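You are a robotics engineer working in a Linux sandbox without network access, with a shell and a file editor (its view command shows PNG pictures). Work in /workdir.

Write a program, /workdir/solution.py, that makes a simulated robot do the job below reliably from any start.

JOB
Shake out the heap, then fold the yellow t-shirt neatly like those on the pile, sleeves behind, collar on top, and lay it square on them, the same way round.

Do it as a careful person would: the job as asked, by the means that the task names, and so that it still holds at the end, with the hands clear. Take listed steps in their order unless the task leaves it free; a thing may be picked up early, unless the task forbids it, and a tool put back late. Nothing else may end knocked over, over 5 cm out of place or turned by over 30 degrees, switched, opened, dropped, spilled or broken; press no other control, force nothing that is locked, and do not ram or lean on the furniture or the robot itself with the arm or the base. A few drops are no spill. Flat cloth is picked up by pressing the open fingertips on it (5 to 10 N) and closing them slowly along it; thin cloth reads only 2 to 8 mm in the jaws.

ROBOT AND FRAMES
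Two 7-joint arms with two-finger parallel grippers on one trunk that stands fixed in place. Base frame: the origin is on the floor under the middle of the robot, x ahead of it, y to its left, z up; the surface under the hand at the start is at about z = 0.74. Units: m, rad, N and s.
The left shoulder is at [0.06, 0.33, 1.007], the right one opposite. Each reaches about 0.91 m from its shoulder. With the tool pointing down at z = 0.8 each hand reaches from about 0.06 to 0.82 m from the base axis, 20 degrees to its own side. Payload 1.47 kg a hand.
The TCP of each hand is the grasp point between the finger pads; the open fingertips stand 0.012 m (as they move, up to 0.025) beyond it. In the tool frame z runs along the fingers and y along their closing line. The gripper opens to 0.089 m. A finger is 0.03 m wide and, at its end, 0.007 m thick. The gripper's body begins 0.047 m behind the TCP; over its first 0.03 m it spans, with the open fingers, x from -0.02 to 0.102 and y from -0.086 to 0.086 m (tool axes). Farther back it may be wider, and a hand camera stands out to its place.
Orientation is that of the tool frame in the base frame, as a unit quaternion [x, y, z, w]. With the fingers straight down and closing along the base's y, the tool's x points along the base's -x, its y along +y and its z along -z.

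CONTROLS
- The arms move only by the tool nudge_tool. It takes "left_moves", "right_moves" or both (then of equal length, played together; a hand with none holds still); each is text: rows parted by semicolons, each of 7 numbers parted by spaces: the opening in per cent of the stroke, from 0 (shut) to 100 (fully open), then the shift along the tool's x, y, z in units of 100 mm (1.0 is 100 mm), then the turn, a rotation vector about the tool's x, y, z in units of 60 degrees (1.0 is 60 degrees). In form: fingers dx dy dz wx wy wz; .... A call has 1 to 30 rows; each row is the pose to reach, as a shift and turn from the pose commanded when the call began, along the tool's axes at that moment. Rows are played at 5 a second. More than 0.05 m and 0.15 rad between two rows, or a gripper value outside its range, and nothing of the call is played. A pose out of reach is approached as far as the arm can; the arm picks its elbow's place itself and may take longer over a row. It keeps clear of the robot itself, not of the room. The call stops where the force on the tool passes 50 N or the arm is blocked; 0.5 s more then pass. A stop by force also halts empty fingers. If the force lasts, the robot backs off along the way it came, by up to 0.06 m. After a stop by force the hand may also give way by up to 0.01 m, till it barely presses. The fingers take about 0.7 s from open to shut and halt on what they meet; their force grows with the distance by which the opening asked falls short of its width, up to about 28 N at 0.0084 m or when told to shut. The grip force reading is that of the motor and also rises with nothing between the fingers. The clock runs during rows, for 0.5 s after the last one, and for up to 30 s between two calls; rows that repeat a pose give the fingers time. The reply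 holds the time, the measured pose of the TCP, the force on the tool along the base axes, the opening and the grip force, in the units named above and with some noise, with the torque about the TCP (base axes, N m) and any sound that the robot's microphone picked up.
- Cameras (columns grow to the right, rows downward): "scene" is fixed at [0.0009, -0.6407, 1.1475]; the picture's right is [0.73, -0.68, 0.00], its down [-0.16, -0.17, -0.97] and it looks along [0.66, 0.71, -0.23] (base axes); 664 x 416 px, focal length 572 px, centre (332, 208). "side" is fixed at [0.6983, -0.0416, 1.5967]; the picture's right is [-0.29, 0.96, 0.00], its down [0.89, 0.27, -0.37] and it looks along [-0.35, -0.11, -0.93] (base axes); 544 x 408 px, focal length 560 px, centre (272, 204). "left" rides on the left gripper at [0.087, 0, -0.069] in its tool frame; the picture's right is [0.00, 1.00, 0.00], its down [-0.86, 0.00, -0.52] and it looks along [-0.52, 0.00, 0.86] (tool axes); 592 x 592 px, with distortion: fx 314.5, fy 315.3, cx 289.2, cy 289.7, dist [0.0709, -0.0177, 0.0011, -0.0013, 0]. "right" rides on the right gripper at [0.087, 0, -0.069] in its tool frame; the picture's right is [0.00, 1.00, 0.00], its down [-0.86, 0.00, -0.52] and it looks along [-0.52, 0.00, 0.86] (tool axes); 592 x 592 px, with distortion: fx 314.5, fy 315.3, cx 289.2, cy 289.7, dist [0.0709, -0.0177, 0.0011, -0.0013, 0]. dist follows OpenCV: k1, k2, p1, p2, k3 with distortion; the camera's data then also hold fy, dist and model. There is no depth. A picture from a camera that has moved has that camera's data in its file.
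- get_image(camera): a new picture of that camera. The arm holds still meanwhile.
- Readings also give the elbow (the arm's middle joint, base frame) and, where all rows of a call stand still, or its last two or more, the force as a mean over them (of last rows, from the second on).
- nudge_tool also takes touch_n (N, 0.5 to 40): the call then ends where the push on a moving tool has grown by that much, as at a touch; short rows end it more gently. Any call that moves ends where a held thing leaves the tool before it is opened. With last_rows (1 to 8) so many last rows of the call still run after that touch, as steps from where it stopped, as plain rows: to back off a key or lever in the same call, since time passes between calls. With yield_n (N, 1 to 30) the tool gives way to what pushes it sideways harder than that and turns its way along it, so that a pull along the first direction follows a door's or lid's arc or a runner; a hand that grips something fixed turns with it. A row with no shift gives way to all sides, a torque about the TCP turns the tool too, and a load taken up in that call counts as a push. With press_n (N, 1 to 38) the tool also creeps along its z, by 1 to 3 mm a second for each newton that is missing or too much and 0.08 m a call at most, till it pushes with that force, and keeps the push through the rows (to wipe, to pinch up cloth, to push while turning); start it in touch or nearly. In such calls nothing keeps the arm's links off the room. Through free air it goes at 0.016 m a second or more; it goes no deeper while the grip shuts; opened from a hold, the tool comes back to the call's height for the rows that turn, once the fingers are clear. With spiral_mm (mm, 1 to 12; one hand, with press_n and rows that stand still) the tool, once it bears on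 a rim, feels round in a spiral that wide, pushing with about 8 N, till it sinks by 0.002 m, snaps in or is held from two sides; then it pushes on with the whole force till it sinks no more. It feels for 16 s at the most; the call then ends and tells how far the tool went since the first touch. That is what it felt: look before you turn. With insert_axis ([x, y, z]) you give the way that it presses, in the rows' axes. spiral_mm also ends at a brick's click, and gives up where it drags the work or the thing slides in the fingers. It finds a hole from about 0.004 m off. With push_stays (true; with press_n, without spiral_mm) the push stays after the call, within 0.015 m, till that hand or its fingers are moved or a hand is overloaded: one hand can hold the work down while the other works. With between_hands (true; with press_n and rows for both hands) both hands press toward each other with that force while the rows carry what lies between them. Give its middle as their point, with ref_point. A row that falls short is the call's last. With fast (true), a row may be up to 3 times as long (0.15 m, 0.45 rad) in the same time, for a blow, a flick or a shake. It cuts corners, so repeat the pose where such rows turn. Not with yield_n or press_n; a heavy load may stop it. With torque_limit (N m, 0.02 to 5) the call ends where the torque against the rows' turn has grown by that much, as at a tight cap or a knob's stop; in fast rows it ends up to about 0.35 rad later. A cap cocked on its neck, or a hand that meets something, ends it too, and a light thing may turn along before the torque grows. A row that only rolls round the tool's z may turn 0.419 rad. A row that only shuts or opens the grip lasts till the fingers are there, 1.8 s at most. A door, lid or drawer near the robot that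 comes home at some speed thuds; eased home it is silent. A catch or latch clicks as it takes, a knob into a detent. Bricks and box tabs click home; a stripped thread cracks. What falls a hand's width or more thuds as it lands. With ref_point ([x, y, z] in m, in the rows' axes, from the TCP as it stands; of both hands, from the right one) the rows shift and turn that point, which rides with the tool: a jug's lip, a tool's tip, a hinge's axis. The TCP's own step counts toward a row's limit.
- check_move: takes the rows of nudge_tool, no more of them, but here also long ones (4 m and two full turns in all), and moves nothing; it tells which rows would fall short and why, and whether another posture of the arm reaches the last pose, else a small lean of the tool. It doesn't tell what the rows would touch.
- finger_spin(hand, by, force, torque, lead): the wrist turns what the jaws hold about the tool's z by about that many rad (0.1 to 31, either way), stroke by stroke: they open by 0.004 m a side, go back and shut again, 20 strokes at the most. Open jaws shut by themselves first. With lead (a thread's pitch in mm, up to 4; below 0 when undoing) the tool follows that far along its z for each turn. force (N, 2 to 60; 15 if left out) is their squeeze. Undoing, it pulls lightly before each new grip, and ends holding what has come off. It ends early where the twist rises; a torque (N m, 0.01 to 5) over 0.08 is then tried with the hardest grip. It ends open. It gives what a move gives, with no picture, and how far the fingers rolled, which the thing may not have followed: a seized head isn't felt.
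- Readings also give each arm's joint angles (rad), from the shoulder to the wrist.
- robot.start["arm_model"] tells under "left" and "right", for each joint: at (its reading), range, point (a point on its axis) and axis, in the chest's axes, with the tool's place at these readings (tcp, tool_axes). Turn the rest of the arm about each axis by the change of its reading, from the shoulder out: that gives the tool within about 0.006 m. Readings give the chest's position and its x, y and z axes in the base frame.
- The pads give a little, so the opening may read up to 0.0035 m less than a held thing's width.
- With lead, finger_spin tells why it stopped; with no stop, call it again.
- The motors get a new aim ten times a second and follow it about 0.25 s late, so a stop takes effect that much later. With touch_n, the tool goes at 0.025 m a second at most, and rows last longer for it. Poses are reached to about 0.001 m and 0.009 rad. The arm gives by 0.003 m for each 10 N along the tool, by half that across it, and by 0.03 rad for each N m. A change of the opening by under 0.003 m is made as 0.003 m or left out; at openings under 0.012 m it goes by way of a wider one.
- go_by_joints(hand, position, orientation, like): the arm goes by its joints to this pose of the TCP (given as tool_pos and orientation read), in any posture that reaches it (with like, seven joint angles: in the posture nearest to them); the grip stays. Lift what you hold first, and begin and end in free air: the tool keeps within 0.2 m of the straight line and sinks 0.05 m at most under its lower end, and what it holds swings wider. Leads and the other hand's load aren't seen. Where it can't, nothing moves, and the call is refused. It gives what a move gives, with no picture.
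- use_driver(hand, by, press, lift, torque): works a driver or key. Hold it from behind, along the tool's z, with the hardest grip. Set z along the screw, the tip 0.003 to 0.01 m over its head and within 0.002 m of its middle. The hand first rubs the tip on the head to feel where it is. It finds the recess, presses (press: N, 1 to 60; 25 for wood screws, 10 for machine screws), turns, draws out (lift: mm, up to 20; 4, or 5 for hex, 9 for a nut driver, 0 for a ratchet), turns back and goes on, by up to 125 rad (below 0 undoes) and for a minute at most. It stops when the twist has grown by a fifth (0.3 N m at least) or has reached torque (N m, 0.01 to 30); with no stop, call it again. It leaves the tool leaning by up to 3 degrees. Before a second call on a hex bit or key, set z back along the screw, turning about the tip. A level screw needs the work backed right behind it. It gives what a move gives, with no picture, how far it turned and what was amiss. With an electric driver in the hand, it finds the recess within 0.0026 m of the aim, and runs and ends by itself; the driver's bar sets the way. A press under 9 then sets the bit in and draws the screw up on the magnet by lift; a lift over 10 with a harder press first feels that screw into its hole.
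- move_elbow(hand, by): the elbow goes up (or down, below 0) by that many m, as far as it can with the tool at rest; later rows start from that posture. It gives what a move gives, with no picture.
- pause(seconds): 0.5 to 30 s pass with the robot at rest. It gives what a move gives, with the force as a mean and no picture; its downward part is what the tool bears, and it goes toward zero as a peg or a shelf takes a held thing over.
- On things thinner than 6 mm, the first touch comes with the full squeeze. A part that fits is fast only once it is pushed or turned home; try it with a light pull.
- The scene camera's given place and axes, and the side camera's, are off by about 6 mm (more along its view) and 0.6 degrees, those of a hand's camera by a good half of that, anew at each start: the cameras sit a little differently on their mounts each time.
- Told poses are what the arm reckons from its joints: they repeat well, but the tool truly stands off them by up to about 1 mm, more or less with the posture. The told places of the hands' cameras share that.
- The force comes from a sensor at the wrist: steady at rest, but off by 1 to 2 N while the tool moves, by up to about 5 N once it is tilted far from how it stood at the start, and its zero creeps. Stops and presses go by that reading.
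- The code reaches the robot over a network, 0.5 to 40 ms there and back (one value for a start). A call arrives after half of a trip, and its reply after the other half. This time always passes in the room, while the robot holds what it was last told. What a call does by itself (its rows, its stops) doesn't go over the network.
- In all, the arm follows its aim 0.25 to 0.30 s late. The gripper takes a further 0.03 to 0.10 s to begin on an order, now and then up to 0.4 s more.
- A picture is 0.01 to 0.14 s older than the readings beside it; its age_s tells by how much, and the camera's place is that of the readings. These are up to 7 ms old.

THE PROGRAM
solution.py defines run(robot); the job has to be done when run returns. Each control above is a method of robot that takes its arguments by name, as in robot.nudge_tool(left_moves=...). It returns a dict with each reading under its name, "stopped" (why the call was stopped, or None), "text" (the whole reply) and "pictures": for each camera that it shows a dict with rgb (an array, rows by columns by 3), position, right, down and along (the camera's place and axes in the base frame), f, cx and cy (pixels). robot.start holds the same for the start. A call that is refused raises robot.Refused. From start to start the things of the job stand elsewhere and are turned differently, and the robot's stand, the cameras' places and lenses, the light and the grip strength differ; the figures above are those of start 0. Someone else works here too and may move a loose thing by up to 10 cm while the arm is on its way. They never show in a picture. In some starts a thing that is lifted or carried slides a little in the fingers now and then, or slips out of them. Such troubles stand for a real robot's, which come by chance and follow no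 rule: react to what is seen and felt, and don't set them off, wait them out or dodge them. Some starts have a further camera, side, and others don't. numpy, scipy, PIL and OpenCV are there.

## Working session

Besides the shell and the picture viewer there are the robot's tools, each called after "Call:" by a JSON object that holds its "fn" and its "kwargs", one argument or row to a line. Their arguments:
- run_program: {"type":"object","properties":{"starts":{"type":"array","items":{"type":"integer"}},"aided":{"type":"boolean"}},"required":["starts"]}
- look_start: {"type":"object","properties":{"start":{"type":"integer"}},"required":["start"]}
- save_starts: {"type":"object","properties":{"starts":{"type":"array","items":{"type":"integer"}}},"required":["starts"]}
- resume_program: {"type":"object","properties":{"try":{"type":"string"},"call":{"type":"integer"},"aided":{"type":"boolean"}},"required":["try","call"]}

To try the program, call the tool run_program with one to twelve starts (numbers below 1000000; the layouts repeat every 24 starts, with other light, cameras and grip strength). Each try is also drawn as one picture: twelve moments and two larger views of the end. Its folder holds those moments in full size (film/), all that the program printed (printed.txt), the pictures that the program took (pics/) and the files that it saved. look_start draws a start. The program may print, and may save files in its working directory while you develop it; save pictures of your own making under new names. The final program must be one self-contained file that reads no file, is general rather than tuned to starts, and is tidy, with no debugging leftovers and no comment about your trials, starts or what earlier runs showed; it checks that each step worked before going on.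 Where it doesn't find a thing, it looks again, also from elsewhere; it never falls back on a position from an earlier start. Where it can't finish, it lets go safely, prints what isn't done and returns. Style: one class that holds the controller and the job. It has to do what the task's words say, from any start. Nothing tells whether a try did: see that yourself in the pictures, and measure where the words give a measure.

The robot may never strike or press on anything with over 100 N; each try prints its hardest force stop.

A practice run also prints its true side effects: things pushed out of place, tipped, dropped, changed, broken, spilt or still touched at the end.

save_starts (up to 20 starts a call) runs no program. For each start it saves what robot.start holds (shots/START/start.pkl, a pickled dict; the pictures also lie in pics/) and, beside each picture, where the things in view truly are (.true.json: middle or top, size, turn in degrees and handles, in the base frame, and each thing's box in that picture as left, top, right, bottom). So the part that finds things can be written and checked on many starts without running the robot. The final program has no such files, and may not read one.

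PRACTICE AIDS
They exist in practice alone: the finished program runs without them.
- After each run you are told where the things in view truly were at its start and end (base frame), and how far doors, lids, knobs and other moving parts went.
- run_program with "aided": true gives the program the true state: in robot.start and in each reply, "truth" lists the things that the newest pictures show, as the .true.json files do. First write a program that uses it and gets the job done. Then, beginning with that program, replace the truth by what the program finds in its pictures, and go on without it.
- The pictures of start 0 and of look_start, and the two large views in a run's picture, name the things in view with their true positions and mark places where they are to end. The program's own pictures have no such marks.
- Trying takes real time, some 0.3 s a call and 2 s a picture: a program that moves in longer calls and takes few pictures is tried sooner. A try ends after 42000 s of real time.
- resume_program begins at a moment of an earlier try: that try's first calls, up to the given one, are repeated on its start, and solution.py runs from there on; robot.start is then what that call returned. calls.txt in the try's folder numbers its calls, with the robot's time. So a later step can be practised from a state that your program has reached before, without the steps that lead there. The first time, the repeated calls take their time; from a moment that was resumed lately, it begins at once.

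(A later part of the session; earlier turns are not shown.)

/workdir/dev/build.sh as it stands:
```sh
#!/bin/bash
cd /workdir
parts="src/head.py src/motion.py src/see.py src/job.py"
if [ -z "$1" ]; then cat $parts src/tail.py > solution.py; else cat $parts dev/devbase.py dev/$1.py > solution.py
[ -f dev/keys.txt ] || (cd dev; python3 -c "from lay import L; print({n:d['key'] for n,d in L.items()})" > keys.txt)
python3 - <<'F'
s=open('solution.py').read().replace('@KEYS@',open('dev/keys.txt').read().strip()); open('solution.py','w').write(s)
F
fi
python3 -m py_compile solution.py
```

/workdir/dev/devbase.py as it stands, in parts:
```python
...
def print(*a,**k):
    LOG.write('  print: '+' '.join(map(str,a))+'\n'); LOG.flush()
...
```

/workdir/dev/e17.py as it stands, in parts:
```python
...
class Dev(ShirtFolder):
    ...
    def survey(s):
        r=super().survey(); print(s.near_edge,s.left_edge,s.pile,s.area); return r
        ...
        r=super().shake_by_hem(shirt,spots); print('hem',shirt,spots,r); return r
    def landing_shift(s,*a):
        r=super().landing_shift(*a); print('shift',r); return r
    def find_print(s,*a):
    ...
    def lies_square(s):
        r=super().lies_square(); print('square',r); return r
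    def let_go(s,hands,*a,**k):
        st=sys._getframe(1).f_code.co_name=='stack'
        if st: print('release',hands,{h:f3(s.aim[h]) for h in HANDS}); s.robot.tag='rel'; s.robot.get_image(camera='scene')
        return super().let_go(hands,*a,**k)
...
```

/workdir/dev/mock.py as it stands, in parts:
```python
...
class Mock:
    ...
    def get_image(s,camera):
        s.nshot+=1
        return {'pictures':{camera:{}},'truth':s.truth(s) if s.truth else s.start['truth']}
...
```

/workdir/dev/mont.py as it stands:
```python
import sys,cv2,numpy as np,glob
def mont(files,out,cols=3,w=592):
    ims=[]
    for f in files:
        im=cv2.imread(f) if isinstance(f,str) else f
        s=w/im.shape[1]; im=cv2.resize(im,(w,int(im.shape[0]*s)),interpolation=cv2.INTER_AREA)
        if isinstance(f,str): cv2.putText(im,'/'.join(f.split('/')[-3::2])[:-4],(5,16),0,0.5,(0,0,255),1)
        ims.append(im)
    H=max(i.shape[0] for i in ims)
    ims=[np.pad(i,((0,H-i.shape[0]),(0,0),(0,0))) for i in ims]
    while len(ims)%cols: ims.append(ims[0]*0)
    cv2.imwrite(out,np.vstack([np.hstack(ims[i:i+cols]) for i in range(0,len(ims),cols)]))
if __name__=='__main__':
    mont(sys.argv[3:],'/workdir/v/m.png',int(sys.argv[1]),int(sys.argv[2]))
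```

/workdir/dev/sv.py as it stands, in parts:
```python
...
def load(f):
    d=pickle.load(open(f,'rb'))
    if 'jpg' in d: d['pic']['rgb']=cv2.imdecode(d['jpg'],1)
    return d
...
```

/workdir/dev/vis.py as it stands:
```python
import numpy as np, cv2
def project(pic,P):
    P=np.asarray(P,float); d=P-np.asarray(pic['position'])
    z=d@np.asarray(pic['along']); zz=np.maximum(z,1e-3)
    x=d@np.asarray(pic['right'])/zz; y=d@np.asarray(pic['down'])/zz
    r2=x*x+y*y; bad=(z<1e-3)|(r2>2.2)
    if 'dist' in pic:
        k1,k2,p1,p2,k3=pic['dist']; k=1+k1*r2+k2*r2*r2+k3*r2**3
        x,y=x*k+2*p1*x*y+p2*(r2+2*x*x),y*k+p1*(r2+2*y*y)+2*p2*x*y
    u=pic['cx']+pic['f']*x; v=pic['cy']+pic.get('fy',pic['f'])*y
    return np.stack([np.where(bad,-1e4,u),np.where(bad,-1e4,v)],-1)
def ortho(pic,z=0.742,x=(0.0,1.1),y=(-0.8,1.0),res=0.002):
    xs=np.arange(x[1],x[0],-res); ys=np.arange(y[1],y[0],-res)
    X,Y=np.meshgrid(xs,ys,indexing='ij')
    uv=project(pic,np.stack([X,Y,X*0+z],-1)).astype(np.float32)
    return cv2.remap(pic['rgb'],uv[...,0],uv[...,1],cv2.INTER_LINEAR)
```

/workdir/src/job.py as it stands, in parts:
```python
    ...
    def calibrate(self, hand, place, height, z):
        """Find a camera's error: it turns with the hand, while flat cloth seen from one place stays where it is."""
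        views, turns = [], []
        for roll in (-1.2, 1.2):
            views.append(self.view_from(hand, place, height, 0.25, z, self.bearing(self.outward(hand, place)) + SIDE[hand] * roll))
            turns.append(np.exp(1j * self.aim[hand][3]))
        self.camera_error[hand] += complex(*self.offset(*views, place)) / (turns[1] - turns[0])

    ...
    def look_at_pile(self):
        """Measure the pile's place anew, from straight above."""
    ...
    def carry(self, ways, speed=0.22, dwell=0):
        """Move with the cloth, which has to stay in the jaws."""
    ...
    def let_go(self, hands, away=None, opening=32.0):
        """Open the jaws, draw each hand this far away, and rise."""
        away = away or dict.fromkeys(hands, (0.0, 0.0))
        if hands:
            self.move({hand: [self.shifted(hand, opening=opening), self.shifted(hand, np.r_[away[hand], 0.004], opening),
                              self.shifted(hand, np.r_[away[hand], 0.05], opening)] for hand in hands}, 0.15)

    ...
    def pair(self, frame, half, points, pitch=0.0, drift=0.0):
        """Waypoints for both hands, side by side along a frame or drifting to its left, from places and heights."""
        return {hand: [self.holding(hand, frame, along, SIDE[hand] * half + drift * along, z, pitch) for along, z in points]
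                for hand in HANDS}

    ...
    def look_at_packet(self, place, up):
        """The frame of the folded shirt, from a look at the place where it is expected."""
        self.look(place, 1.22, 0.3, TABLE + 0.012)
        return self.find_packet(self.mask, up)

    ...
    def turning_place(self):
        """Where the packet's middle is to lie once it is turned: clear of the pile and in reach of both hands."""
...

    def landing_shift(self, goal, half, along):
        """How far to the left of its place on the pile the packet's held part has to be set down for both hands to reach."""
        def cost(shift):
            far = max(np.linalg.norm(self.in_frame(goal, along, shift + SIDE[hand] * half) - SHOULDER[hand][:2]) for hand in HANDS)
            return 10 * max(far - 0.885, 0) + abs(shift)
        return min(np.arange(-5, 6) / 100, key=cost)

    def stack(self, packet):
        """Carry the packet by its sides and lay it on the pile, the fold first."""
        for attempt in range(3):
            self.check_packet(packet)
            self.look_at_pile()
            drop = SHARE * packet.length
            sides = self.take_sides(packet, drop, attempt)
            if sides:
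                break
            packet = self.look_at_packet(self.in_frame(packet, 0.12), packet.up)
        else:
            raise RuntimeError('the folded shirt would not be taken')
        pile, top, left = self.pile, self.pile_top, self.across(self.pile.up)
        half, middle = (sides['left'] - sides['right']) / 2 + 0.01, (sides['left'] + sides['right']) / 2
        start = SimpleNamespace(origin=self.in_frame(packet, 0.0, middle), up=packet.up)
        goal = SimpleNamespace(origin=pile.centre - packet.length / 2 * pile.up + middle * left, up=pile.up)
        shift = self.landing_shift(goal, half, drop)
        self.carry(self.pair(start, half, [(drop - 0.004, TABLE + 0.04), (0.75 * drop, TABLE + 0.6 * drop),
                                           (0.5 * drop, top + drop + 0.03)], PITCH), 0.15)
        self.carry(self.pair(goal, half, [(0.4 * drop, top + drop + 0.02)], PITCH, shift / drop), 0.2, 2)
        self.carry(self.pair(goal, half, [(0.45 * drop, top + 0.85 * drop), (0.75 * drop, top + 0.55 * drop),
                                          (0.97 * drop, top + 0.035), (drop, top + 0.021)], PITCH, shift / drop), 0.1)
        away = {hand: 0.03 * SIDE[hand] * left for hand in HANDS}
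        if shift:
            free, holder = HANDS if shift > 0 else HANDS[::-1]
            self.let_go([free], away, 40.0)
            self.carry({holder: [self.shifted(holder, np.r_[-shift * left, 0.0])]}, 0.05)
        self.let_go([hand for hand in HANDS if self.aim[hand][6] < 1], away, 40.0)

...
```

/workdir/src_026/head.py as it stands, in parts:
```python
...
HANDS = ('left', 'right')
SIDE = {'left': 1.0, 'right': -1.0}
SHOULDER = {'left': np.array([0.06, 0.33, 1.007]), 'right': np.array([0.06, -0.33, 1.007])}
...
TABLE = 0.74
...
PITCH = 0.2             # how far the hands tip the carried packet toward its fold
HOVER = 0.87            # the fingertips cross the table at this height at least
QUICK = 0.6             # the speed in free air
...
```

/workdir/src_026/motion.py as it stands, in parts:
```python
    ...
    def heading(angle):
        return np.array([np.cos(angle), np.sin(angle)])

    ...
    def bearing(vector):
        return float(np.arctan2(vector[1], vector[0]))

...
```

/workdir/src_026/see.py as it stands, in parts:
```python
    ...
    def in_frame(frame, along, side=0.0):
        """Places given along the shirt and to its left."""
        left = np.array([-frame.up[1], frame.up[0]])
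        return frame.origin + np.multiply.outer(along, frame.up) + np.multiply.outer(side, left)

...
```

```bash
cd /workdir; ls runs/028_start228 runs/028_start228/pics | head -70; grep -v '  \. ' runs/028_start228/log.txt | cut -c1-330 | tail -30; grep '  \. ' runs/028_start228/log.txt | tail -16 | cut -c1-300
```

```text
runs/028_start228:
calls.txt
film
film.png
log.txt
pics
printed.txt
shot_004_left_over.pkl
shot_005_right_over.pkl
shot_009_right_cal.pkl
shot_012_right_cal.pkl
shot_015_right_pile.pkl
shot_019_left_cal.pkl
shot_022_left_cal.pkl
shot_025_left_half.pkl
shot_029_right_pile.pkl
shot_040_scene_rel.pkl
shot_043_scene_rel.pkl
shot_048_right_end.pkl
solution.py

runs/028_start228/pics:
173_left.json
173_left.png
177_left.json
177_left.png
178_right.json
178_right.png
183_right.json
183_right.png
186_right.json
186_right.png
189_right.json
189_right.png
194_left.json
194_left.png
197_left.json
197_left.png
200_left.json
200_left.png
205_right.json
205_right.png
217_scene.json
217_scene.png
220_scene.json
220_scene.png
225_right.json
225_right.png
[4 274.9|11]   pic left over
[5 274.9|12]   pic right over
  print: 0.254 0.23800000000000002 namespace(centre=array([ 0.64020282, -0.44315308]), up=array([0.95937007, 0.2821508 ]), width=np.float64(0.1824), length=np.float64(0.22000000000000003), mark=array([ 0.58359998, -0.45979998])) namespace(origin=array([ 0.324, -0.042]), up=array([ 1.00000000e+00, -1.11022302e-16]))
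[9 281.4|25]   pic right cal
[12 286.6|33]   pic right cal
[15 290.6|41]   pic right pile
[19 297.4|51]   pic left cal
[22 302.6|61]   pic left cal
[25 305.5|66]   pic left half
  print: print (array([ 0.41465534, -0.03595845]), np.float64(0.8945884673178692))
  print: packet namespace(origin=array([ 0.33422419, -0.03941222]), up=array([0.9999989 , 0.00148397]), half=np.float64(0.0985), length=np.float64(0.241))
  print: print (array([ 0.41465534, -0.03595845]), np.float64(0.8945884673178692))
[29 310.6|75]   pic right pile
  print: sides (namespace(origin=array([ 0.33422419, -0.03941222]), up=array([0.9999989 , 0.00148397]), half=np.float64(0.0985), length=np.float64(0.241)), np.float64(0.13737), 0)
  print: shift 0.04
  print: release ['left'] {'left': '[0.629 -0.338 0.803 0.289 0.530 -0.578 0.000]', 'right': '[0.666 -0.464 0.803 0.296 0.082 0.424 0.000]'}
[40 333.1|381]   pic scene rel
  print: release ['right'] {'left': '[0.620 -0.309 0.853 0.289 0.530 -0.578 40.000]', 'right': '[0.677 -0.503 0.803 0.296 0.082 0.424 0.000]'}
[43 336.6|450]   pic scene rel
[48 345.1|485]   pic right end
  print: print (array([ 0.61000873, -0.4476064 ]), np.float64(0.858641815895205))
  print: square True
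[48 345.1|485] end
[30 313.2|79]   . go_by 1 {'hand': 'left', 'like': '[0.411 0.300 0.000 1.800 0.000 1.100 0.413]'} L[0.472 0.060 0.892] F[0.1, -0.2, -0.4] g0.0883/0 q(0.0 0.1 0.5 2.2 0.5 0.7 0.1)
[31 315.4|82]   . go_by 1 {'hand': 'right', 'like': '[0.243 0.300 0.000 1.800 0.000 1.100 0.241]'} R[0.473 -0.137 0.893] F[-0.2, -0.2, -0.3] g0.0888/0 q(0.1 -0.0 0.3 2.3 0.5 0.8 -0.1)
[32 317.0|84]   . nudge 1 {'fast': True} L[0.471 0.058 0.893] F[0.3, -0.1, -0.4] g0.0595/0 q(0.0 0.1 0.5 2.3 0.5 0.7 0.1) R[0.470 -0.136 0.893] F[-0.5, -0.4, 0.2] g0.0600/0 q(0.1 -0.0 0.3 2.3 0.5 0.8 -0.1)
[33 318.2|86]   . nudge 3  L[0.472 0.058 0.785] F[0.8, -0.2, 0.0] g0.0595/0 q(0.1 0.3 0.5 2.3 0.5 0.4 0.0) R[0.472 -0.136 0.784] F[0.5, -0.2, 0.0] g0.0600/0 q(0.1 0.3 0.3 2.4 0.7 0.5 -0.3)
[34 319.5|98]   . nudge 4 {'press_n': 7} L[0.471 0.054 0.773] F[0.0, -0.2, -0.4] g0.0595/0 q(0.1 0.4 0.5 2.3 0.5 0.4 0.0) R[0.472 -0.132 0.773] F[-0.7, -0.3, 0.8] g0.0600/0 q(0.1 0.3 0.3 2.4 0.7 0.4 -0.3)
[35 320.9|115]   . nudge 4 {'press_n': 7} L[0.472 0.054 0.771] F[-1.5, 2.8, 5.6] g0.0605/2 q(0.1 0.4 0.5 2.3 0.5 0.4 0.1) R[0.473 -0.131 0.772] F[-1.9, -3.3, 5.3] g0.0607/2 q(0.1 0.3 0.3 2.4 0.7 0.4 -0.3)
[36 324.6|185]   . nudge 13 {'press_n': 7} L[0.472 0.024 0.770] F[0.3, 2.3, 5.7] g0.0077/11 q(0.1 0.4 0.4 2.2 0.5 0.3 0.1) R[0.473 -0.102 0.770] F[-0.3, -3.0, 6.1] g0.0079/13 q(0.1 0.3 0.3 2.3 0.7 0.4 -0.2)
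[37 327.0|239]   . nudge 9  L[0.397 0.036 0.969] F[0.4, -1.3, -0.7] g0.0067/9 q(0.1 -0.4 0.5 2.5 0.6 0.7 0.2) R[0.398 -0.114 0.969] F[-0.3, 0.7, -1.1] g0.0077/11 q(0.1 -0.5 0.4 2.6 0.7 0.8 0.0)
[38 330.3|320]   . nudge 14  L[0.544 -0.373 0.952] F[0.9, -1.2, -0.5] g0.0067/8 q(0.8 1.1 0.3 0.8 -0.5 0.6 1.5) R[0.593 -0.522 0.962] F[-0.5, 0.6, -1.1] g0.0077/11 q(-0.4 0.4 -0.2 1.5 0.5 1.4 -1.0)
[39 333.1|380]   . nudge 10  L[0.615 -0.325 0.816] F[0.5, -0.7, 0.1] g0.0067/9 q(0.8 1.3 0.2 0.8 -0.5 0.3 1.4) R[0.664 -0.474 0.825] F[-0.4, 0.2, 0.0] g0.0077/10 q(-0.3 0.7 -0.1 1.4 0.6 1.1 -1.0)
[41 335.0|421]   . nudge 5  L[0.607 -0.296 0.866] F[0.4, -0.2, 0.1] g0.0355/0 q(0.7 1.0 0.3 1.1 -0.6 0.2 1.5)
[42 336.6|449]   . nudge 5  R[0.675 -0.513 0.825] F[0.2, 0.3, -0.6] g0.0077/11 q(-0.4 0.8 -0.1 1.3 0.5 1.2 -1.0)
[44 338.8|474]   . nudge 5  R[0.683 -0.542 0.875] F[-0.2, 0.1, -0.4] g0.0355/0 q(-0.4 0.9 -0.1 1.1 0.5 1.4 -0.9)
[45 342.0|479]   . go_by 1 {'hand': 'left', 'like': '[-0.536 0.300 0.000 1.800 0.000 1.100 -0.136]'} L[0.359 0.508 1.104] F[0.2, -0.3, 0.0] g0.0355/0 q(-0.5 -0.4 -0.0 2.1 -0.0 1.5 -0.1)
[46 343.9|482]   . go_by 1 {'hand': 'right', 'like': '[-0.249 0.300 0.000 1.800 0.000 1.100 -0.249]'} R[0.576 -0.445 1.132] F[0.2, -0.4, -0.4] g0.0355/0 q(-0.2 -0.0 -0.0 1.7 0.1 1.3 -0.3)
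[47 345.1|484]   . nudge 3 {'fast': True} L[0.361 0.508 1.105] F[0.2, -0.2, 0.3] g0.0888/0 q(-0.5 -0.4 -0.0 2.1 -0.0 1.5 -0.1) R[0.576 -0.446 1.132] F[0.1, -0.7, -0.4] g0.0888/0 q(-0.2 -0.0 -0.0 1.7 0.1 1.3 -0.3)
```

```bash
cd /workdir && python3 dev/ev.py 028 228 && cp v/m.png v/b228.png; cmp solution.py dev/clean_026.py
```

```text
228 pics 6 beyond nominal: collar 0.008 fold 0.002 left 0.013 right 0.004 print off 0.027 0.007 fill 0.86 ang -4
solution.py dev/clean_026.py differ: byte 39141, line 666
```

View /workdir/v/b228.png

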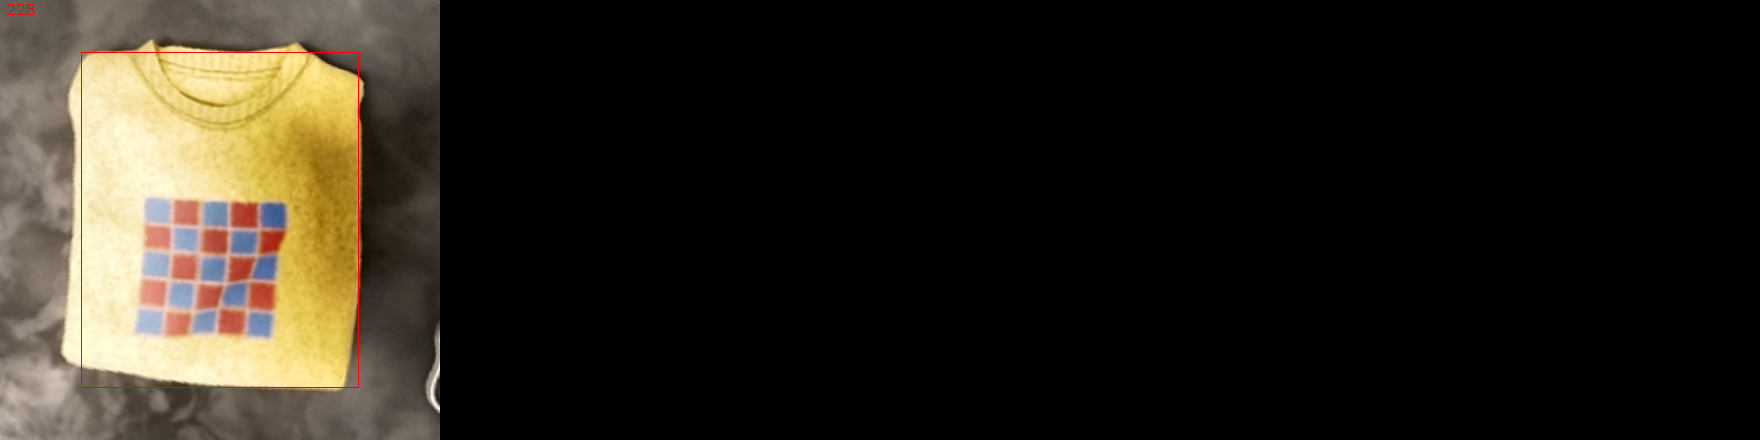

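```bash
cd /workdir && cp src_026/job.py src/job.py && python3 - <<'F'
s=open('src/job.py').read()
a=s.index('    def landing_shift('); b=s.index('    def stack(')
s=s[:a]+'''    def landing_place(self, goal, half, along):
        """Where the packet is set down: its place on the pile, swung aside as far as both hands need to reach it."""
        def swung(turn):
            up = self.heading(self.bearing(goal.up) + turn)
            return SimpleNamespace(origin=goal.origin + PIVOT * (up - goal.up), up=up, turn=turn)

        def cost(frame):
            far = max(np.linalg.norm(self.in_frame(frame, along, SIDE[hand] * half) - SHOULDER[hand][:2]) for hand in HANDS)
            return 50 * max(far - 0.885, 0) + abs(frame.turn)
        return min(map(swung, np.arange(-22, 23) / 100), key=cost)

'''+s[b:]
a=s.index('        shift = self.landing_shift('); b=s.index('        self.let_go([hand for hand in HANDS if self.aim[hand][6] < 1], away, 40.0)')
s=s[:a]+'''        landing = self.landing_place(goal, half, drop)
        self.carry(self.pair(start, half, [(drop - 0.004, TABLE + 0.04), (0.75 * drop, TABLE + 0.6 * drop),
                                           (0.5 * drop, top + drop + 0.03)], PITCH), 0.15)
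        self.carry(self.pair(landing, half, [(0.4 * drop, top + drop + 0.02)], PITCH), 0.2, 2)
        self.carry(self.pair(landing, half, [(0.45 * drop, top + 0.85 * drop), (0.75 * drop, top + 0.55 * drop),
                                             (0.97 * drop, top + 0.035), (drop, top + 0.021)], PITCH), 0.1)
        away = {hand: 0.03 * SIDE[hand] * left for hand in HANDS}
        if landing.turn:
            free, holder = HANDS if landing.turn > 0 else HANDS[::-1]
            self.let_go([free], away, 40.0)
            self.carry({holder: self.pair(goal, half, [(drop, top + 0.021)], PITCH)[holder]}, 0.05)
'''+s[b:]
s=s.replace('"""Carry the packet by its sides and lay it on the pile, the fold first."""','"""Carry the packet by its sides and lay it on the pile, the fold first; where it lands aside, one hand draws it home."""')
open('src/job.py','w').write(s)
h=open('src/head.py').read()
if 'PIVOT' not in h:
    h=h.replace("HOVER = 0.87 ","PIVOT = 0.08            # drawn aside by one hand, the packet turns about a point this far before its fold\nHOVER = 0.87 ")
open('src/head.py','w').write(h)
for f in('e14','e17'):
    e=open(f'dev/{f}.py').read().replace("def landing_shift(s,*a):\n        r=super().landing_shift(*a)","def landing_place(s,*a):\n        r=super().landing_place(*a)")
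    open(f'dev/{f}.py','w').write(e)
F
diff src_026/job.py src/job.py; diff src_026/head.py src/head.py; bash dev/build.sh e17
```

```text
571,576c571,580
<     def landing_shift(self, goal, half, along):
<         """How far to the left of its place on the pile the packet has to be set down for both hands to reach."""
<         def cost(shift):
<             far = max(np.linalg.norm(self.in_frame(goal, along, shift + SIDE[hand] * half) - SHOULDER[hand][:2]) for hand in HANDS)
<             return 10 * max(far - 0.885, 0) + abs(shift)
<         return min(np.arange(-5, 6) / 100, key=cost)
---
>     def landing_place(self, goal, half, along):
>         """Where the packet is set down: its place on the pile, swung aside as far as both hands need to reach it."""
>         def swung(turn):
>             up = self.heading(self.bearing(goal.up) + turn)
>             return SimpleNamespace(origin=goal.origin + PIVOT * (up - goal.up), up=up, turn=turn)
> 
>         def cost(frame):
>             far = max(np.linalg.norm(self.in_frame(frame, along, SIDE[hand] * half) - SHOULDER[hand][:2]) for hand in HANDS)
>             return 50 * max(far - 0.885, 0) + abs(frame.turn)
>         return min(map(swung, np.arange(-22, 23) / 100), key=cost)
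579c583
<         """Carry the packet by its sides and lay it on the pile, the fold first."""
---
>         """Carry the packet by its sides and lay it on the pile, the fold first; where it lands aside, one hand draws it home."""
594,595c598
<         shift = self.landing_shift(goal, half, drop)
<         goal.origin += shift * left
---
>         landing = self.landing_place(goal, half, drop)
598,600c601,603
<         self.carry(self.pair(goal, half, [(0.4 * drop, top + drop + 0.02)], PITCH), 0.2, 2)
<         self.carry(self.pair(goal, half, [(0.45 * drop, top + 0.85 * drop), (0.75 * drop, top + 0.55 * drop),
<                                           (0.97 * drop, top + 0.035), (drop, top + 0.021)], PITCH), 0.1)
---
>         self.carry(self.pair(landing, half, [(0.4 * drop, top + drop + 0.02)], PITCH), 0.2, 2)
>         self.carry(self.pair(landing, half, [(0.45 * drop, top + 0.85 * drop), (0.75 * drop, top + 0.55 * drop),
>                                              (0.97 * drop, top + 0.035), (drop, top + 0.021)], PITCH), 0.1)
602,603c605,606
<         if shift:
<             free, holder = HANDS if shift > 0 else HANDS[::-1]
---
>         if landing.turn:
>             free, holder = HANDS if landing.turn > 0 else HANDS[::-1]
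605c608
<             self.carry({holder: [self.shifted(holder, np.r_[-shift * left, 0.0])]}, 0.05)
---
>             self.carry({holder: self.pair(goal, half, [(drop, top + 0.021)], PITCH)[holder]}, 0.05)
26a27
> PIVOT = 0.08            # drawn aside by one hand, the packet turns about a point this far before its fold
```

Call:
{"fn": "resume_program", "kwargs": {
  "try": "027_start228",
  "call": 142
}}

```text
start 228: the program ran to its end; ended at 345 s after 48 calls; force stops 0; side effects: none; picture: runs/029_start228/film.png
truly, at the start (base frame, m): yellow painting t-shirt middle [0.63, -0.202, 0.772], its own corners (two of the hem, then the upper outer ends) [[0.706, -0.224, 0.741], [0.635, -0.207, 0.741], [0.617, -0.092, 0.741], [0.656, -0.293, 0.741]], the middle of its top edge [0.559, -0.152, 0.745], 20% lying open; folded yellow t-shirt middle [0.642, -0.446, 0.771], turned -73.0 degrees; folded yellow t-shirt middle [0.651, -0.435, 0.75], turned -76.0 degrees
truly, at the end (base frame, m): yellow painting t-shirt middle [0.621, -0.445, 0.798], its own corners (two of the hem, then the upper outer ends) [[0.638, -0.356, 0.785], [0.704, -0.466, 0.794], [0.646, -0.46, 0.799], [0.587, -0.379, 0.787]], the middle of its top edge [0.744, -0.407, 0.783], 30% lying open; folded yellow t-shirt middle [0.642, -0.446, 0.771], turned -73.0 degrees; folded yellow t-shirt middle [0.651, -0.435, 0.75], turned -76.0 degrees; white wavy ring middle [0.59, -0.668, 0.745], turned -38.0 degrees
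```

```bash
cd /workdir; grep -E 'print:|>>' runs/029_start228/log.txt | cut -c1-260 | tail -8; python3 dev/ev.py 029 228 && python3 -c "
import cv2; cv2.imwrite('v/c228.png',cv2.imread('v/m.png')[:,:440])"
```

```text
  print: packet namespace(origin=array([ 0.33426858, -0.03932888]), up=array([0.99999861, 0.00166946]), half=np.float64(0.0985), length=np.float64(0.241))
  print: print (array([ 0.41490481, -0.03579359]), np.float64(0.8968308976181499))
  print: sides (namespace(origin=array([ 0.33426858, -0.03932888]), up=array([0.99999861, 0.00166946]), half=np.float64(0.0985), length=np.float64(0.241)), np.float64(0.13737), 0)
  print: shift namespace(origin=array([ 0.52356622, -0.46946386]), up=array([0.91178815, 0.4106609 ]), turn=np.float64(0.13))
  print: release ['left'] {'left': '[0.622 -0.352 0.803 0.423 0.612 -0.596 0.000]', 'right': '[0.676 -0.474 0.803 0.423 0.026 0.429 0.000]'}
  print: release ['right'] {'left': '[0.613 -0.324 0.853 0.423 0.612 -0.596 40.000]', 'right': '[0.678 -0.503 0.803 0.293 0.082 0.422 0.000]'}
  print: print (array([ 0.60764587, -0.45249315]), np.float64(0.8624078678849001))
  print: square True
228 pics 6 beyond nominal: collar 0.005 fold 0.009 left 0.017 right 0.005 print off 0.023 0.003 fill 0.86 ang 3
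```

View /workdir/v/c228.png

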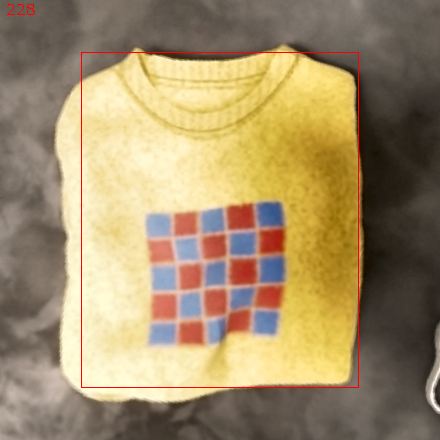

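```bash
cd /workdir && grep '  \. ' runs/029_start228/log.txt | tail -13 | head -8 | cut -c1-280; python3 - <<'F'
import cv2,glob,json,numpy as np
rows=[]
for r in('028','029'):
    ims=[]
    for f in sorted(glob.glob(f'runs/{r}_start228/pics/*_scene.json')):
        p=json.load(open(f)); im=cv2.imread(f[:-4]+'png')
        d=np.array([0.63,-0.43,0.82])-p['position']; z=d@p['along']; u=p['cx']+p['f']*(d@p['right'])/z; v=p['cy']+p['f']*(d@p['down'])/z
        print(f,u,v)
        ims.append(cv2.resize(cv2.getRectSubPix(im,(260,190),(float(u),float(v))),None,fx=2.6,fy=2.6,interpolation=cv2.INTER_CUBIC))
    rows.append(np.hstack(ims[:2]))
cv2.imwrite('v/rel.png',np.vstack(rows))
F
```

```text
[33 319.3|79]   . nudge 3  L[0.472 0.059 0.785] F[0.4, -0.3, -0.1] g0.0595/0 q(0.0 0.3 0.5 2.3 0.5 0.4 0.0) R[0.471 -0.137 0.785] F[-0.3, -0.5, -0.3] g0.0600/0 q(-0.0 0.3 0.4 2.4 0.6 0.5 -0.2)
[34 320.7|91]   . nudge 4 {'press_n': 7} L[0.472 0.054 0.773] F[0.2, -0.4, -0.1] g0.0595/0 q(0.1 0.4 0.5 2.3 0.5 0.4 0.0) R[0.472 -0.132 0.774] F[0.3, 0.1, -0.5] g0.0600/0 q(-0.0 0.3 0.4 2.4 0.6 0.4 -0.2)
[35 322.1|110]   . nudge 4 {'press_n': 7} L[0.472 0.054 0.771] F[-1.3, 2.8, 5.7] g0.0605/2 q(0.1 0.4 0.5 2.3 0.5 0.4 0.0) R[0.472 -0.132 0.772] F[-1.6, -3.5, 6.2] g0.0607/2 q(0.0 0.3 0.4 2.4 0.6 0.4 -0.2)
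[36 325.8|203]   . nudge 13 {'press_n': 7} L[0.473 0.025 0.770] F[0.6, 2.6, 6.2] g0.0072/9 q(0.1 0.4 0.4 2.2 0.5 0.3 0.1) R[0.473 -0.103 0.770] F[0.3, -3.0, 5.7] g0.0079/13 q(0.0 0.3 0.4 2.3 0.6 0.4 -0.2)
[37 328.1|265]   . nudge 9  L[0.398 0.036 0.969] F[0.7, -0.5, -0.3] g0.0067/9 q(0.1 -0.4 0.5 2.5 0.6 0.7 0.2) R[0.396 -0.113 0.969] F[0.1, 0.1, -1.2] g0.0077/11 q(-0.0 -0.5 0.5 2.6 0.7 0.8 -0.0)
[38 331.5|345]   . nudge 14  L[0.534 -0.376 0.952] F[0.6, -0.1, -0.2] g0.0065/7 q(0.9 1.1 0.3 0.8 -0.6 0.6 1.7) R[0.600 -0.515 0.960] F[0.4, 0.1, -0.5] g0.0077/11 q(-0.4 0.5 -0.1 1.4 0.4 1.4 -1.0)
[39 334.2|418]   . nudge 10  L[0.606 -0.341 0.814] F[0.5, -0.3, 0.4] g0.0065/8 q(0.8 1.3 0.2 0.8 -0.6 0.3 1.8) R[0.675 -0.481 0.824] F[-0.2, -0.2, 1.1] g0.0077/11 q(-0.4 0.8 -0.0 1.3 0.5 1.2 -1.0)
[41 336.0|469]   . nudge 5  L[0.598 -0.311 0.863] F[0.5, -0.1, -0.5] g0.0355/0 q(0.8 1.1 0.1 1.1 -0.7 0.2 1.9)
runs/028_start228/pics/217_scene.json 297.2699480039835 416.12934927560775
runs/028_start228/pics/220_scene.json 297.2699480039835 416.12934927560775
runs/029_start228/pics/217_scene.json 297.2699480039835 416.12934927560775
runs/029_start228/pics/220_scene.json 297.2699480039835 416.12934927560775
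```

```bash
cd /workdir && python3 - <<'F'
e=open('dev/e17.py').read()
a=e.index('    def let_go(s,hands')
e=e[:a]+'''    def snap(s,tag):
        s.robot.tag=tag; s.robot.get_image(camera='right'); s.robot.get_image(camera='left')
    def carry(s,ways,speed=0.22,dwell=0):
        super().carry(ways,speed,dwell)
        if sys._getframe(1).f_code.co_name=='stack': s.snap('c%.2f'%speed)
    def let_go(s,hands,*a,**k):
        super().let_go(hands,*a,**k)
        if sys._getframe(1).f_code.co_name=='stack' and hands==['left']: s.snap('rel')
    def work(s):
        s.survey(); s.calibrate('right', s.pile.centre, 1.2, s.pile_top); s.look_at_pile()
        g=s.turning_place(); s.calibrate('left',g.origin,1.3,TABLE+0.012)
        p=s.look_at_packet(g.origin+[0.02,0],g.up)
        s.stack(p); s.lies_square()
'''
open('dev/e17.py','w').write(e)
F
bash dev/build.sh e17
```

```text
(no output)
```

Call:
{"fn": "resume_program", "kwargs": {
  "try": "027_start228",
  "call": 142,
  "aided": true
}}

```text
start 228: the program ran to its end; ended at 346 s after 56 calls; force stops 0; side effects: none; picture: runs/030_start228/film.png
truly, at the start (base frame, m): yellow painting t-shirt middle [0.63, -0.202, 0.772], its own corners (two of the hem, then the upper outer ends) [[0.706, -0.224, 0.741], [0.635, -0.207, 0.741], [0.617, -0.092, 0.741], [0.656, -0.293, 0.741]], the middle of its top edge [0.559, -0.152, 0.745], 20% lying open; folded yellow t-shirt middle [0.642, -0.446, 0.771], turned -73.0 degrees; folded yellow t-shirt middle [0.651, -0.435, 0.75], turned -76.0 degrees
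truly, at the end (base frame, m): yellow painting t-shirt middle [0.619, -0.442, 0.795], its own corners (two of the hem, then the upper outer ends) [[0.628, -0.343, 0.768], [0.699, -0.461, 0.797], [0.643, -0.469, 0.804], [0.582, -0.363, 0.785]], the middle of its top edge [0.744, -0.408, 0.783], 31% lying open; folded yellow t-shirt middle [0.642, -0.446, 0.771], turned -73.0 degrees; folded yellow t-shirt middle [0.651, -0.435, 0.75], turned -76.0 degrees; white wavy ring middle [0.59, -0.668, 0.745], turned -38.0 degrees
```

```bash
cd /workdir; grep -E 'pic |>>' runs/030_start228/log.txt | cut -c1-260 | tail -14; python3 - <<'F'
import cv2,glob,pickle,sys,numpy as np
sys.path.insert(0,'dev')
from mont import mont
ims=[]
for f in sorted(glob.glob('runs/030_start228/shot_*.pkl'))[9:]:
    d=pickle.load(open(f,'rb')); im=cv2.imdecode(d['jpg'],1)[:,:,::-1].copy(); cv2.putText(im,f[-20:],(5,24),0,0.8,(0,0,255),2); ims.append(im)
mont(ims,'v/m.png',4,440)
F
```

```text
[22 302.5|59]   pic left cal [0.504 -0.031 0.751 0.504 -0.078 0.753 0.450 -0.066 0.752 0.444 -0.012 0.751] [0.566 -0.036 0.742] 0.28 0.777 [0.351 0.055 0.338 -0.130 0.566 -0.118 0.564 0.043]
[25 305.4|64]   pic left half [0.504 -0.031 0.751 0.504 -0.078 0.753 0.450 -0.066 0.752 0.444 -0.012 0.751] [0.566 -0.036 0.742] 0.28 0.777 [0.351 0.055 0.338 -0.130 0.566 -0.118 0.564 0.043]
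[29 310.8|74]   pic right pile [0.504 -0.031 0.751 0.504 -0.078 0.753 0.450 -0.066 0.752 0.444 -0.012 0.751] [0.566 -0.036 0.742] 0.28 0.777 [0.351 0.055 0.338 -0.130 0.566 -0.118 0.564 0.043] [0.642 -0.446 0.771 -73.000] [0.651 -0.435 0.750 -76.000]
[38 326.8|269]   pic right c0.15 [0.440 -0.022 0.933 0.438 -0.082 0.941 0.387 -0.068 0.926 0.381 -0.010 0.923] [0.490 -0.035 0.922] 0.23 0.978 [0.318 0.057 0.304 -0.129 0.483 -0.131 0.486 0.048]
[39 326.8|271]   pic left c0.15 [0.440 -0.022 0.932 0.438 -0.082 0.941 0.387 -0.068 0.926 0.381 -0.011 0.923] [0.490 -0.035 0.921] 0.23 0.978 [0.318 0.057 0.303 -0.129 0.483 -0.131 0.486 0.048]
[41 330.3|372]   pic right c0.20 [0.628 -0.345 0.778 0.630 -0.478 0.912 0.583 -0.490 0.885 0.575 -0.376 0.834] [0.643 -0.412 0.900] 0.22 0.965 [0.495 -0.390 0.520 -0.577 0.675 -0.513 0.610 -0.333]
[42 330.3|376]   pic left c0.20 [0.628 -0.345 0.777 0.630 -0.478 0.912 0.583 -0.490 0.885 0.575 -0.375 0.834] [0.642 -0.412 0.899] 0.22 0.964 [0.495 -0.390 0.520 -0.577 0.674 -0.514 0.610 -0.333]
[44 333.0|481]   pic right c0.10 [0.628 -0.344 0.768 0.694 -0.436 0.796 0.638 -0.447 0.799 0.583 -0.367 0.786] [0.716 -0.381 0.783] 0.27 0.829 [0.500 -0.380 0.571 -0.553 0.748 -0.466 0.676 -0.296]
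[45 333.0|485]   pic left c0.10 [0.628 -0.344 0.768 0.694 -0.436 0.796 0.638 -0.447 0.799 0.583 -0.367 0.786] [0.716 -0.381 0.783] 0.27 0.829 [0.500 -0.380 0.571 -0.553 0.748 -0.466 0.676 -0.296]
[47 335.2|562]   pic right rel [0.628 -0.343 0.767 0.694 -0.437 0.796 0.639 -0.448 0.801 0.581 -0.363 0.784] [0.719 -0.383 0.783] 0.27 0.829 [0.498 -0.381 0.571 -0.553 0.748 -0.469 0.685 -0.297]
[48 335.2|565]   pic left rel [0.628 -0.343 0.767 0.694 -0.437 0.796 0.639 -0.448 0.801 0.581 -0.363 0.784] [0.719 -0.383 0.783] 0.27 0.829 [0.498 -0.381 0.571 -0.553 0.748 -0.469 0.685 -0.297]
[50 336.5|599]   pic right c0.05 [0.628 -0.343 0.768 0.700 -0.465 0.797 0.644 -0.472 0.802 0.582 -0.363 0.785] [0.744 -0.408 0.783] 0.3 0.828 [0.508 -0.385 0.559 -0.557 0.758 -0.505 0.705 -0.321]
[51 336.5|601]   pic left c0.05 [0.628 -0.343 0.768 0.700 -0.465 0.797 0.644 -0.472 0.802 0.582 -0.363 0.785] [0.744 -0.408 0.783] 0.3 0.828 [0.508 -0.385 0.559 -0.557 0.758 -0.505 0.705 -0.321]
[56 345.5|649]   pic right end [0.628 -0.343 0.768 0.699 -0.461 0.797 0.643 -0.469 0.804 0.582 -0.363 0.785] [0.744 -0.408 0.783] 0.31 0.826 [0.507 -0.384 0.559 -0.557 0.758 -0.504 0.705 -0.320] [0.642 -0.446 0.771 -73.000] [0.651 -0.435 0.750 -76.000]
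```

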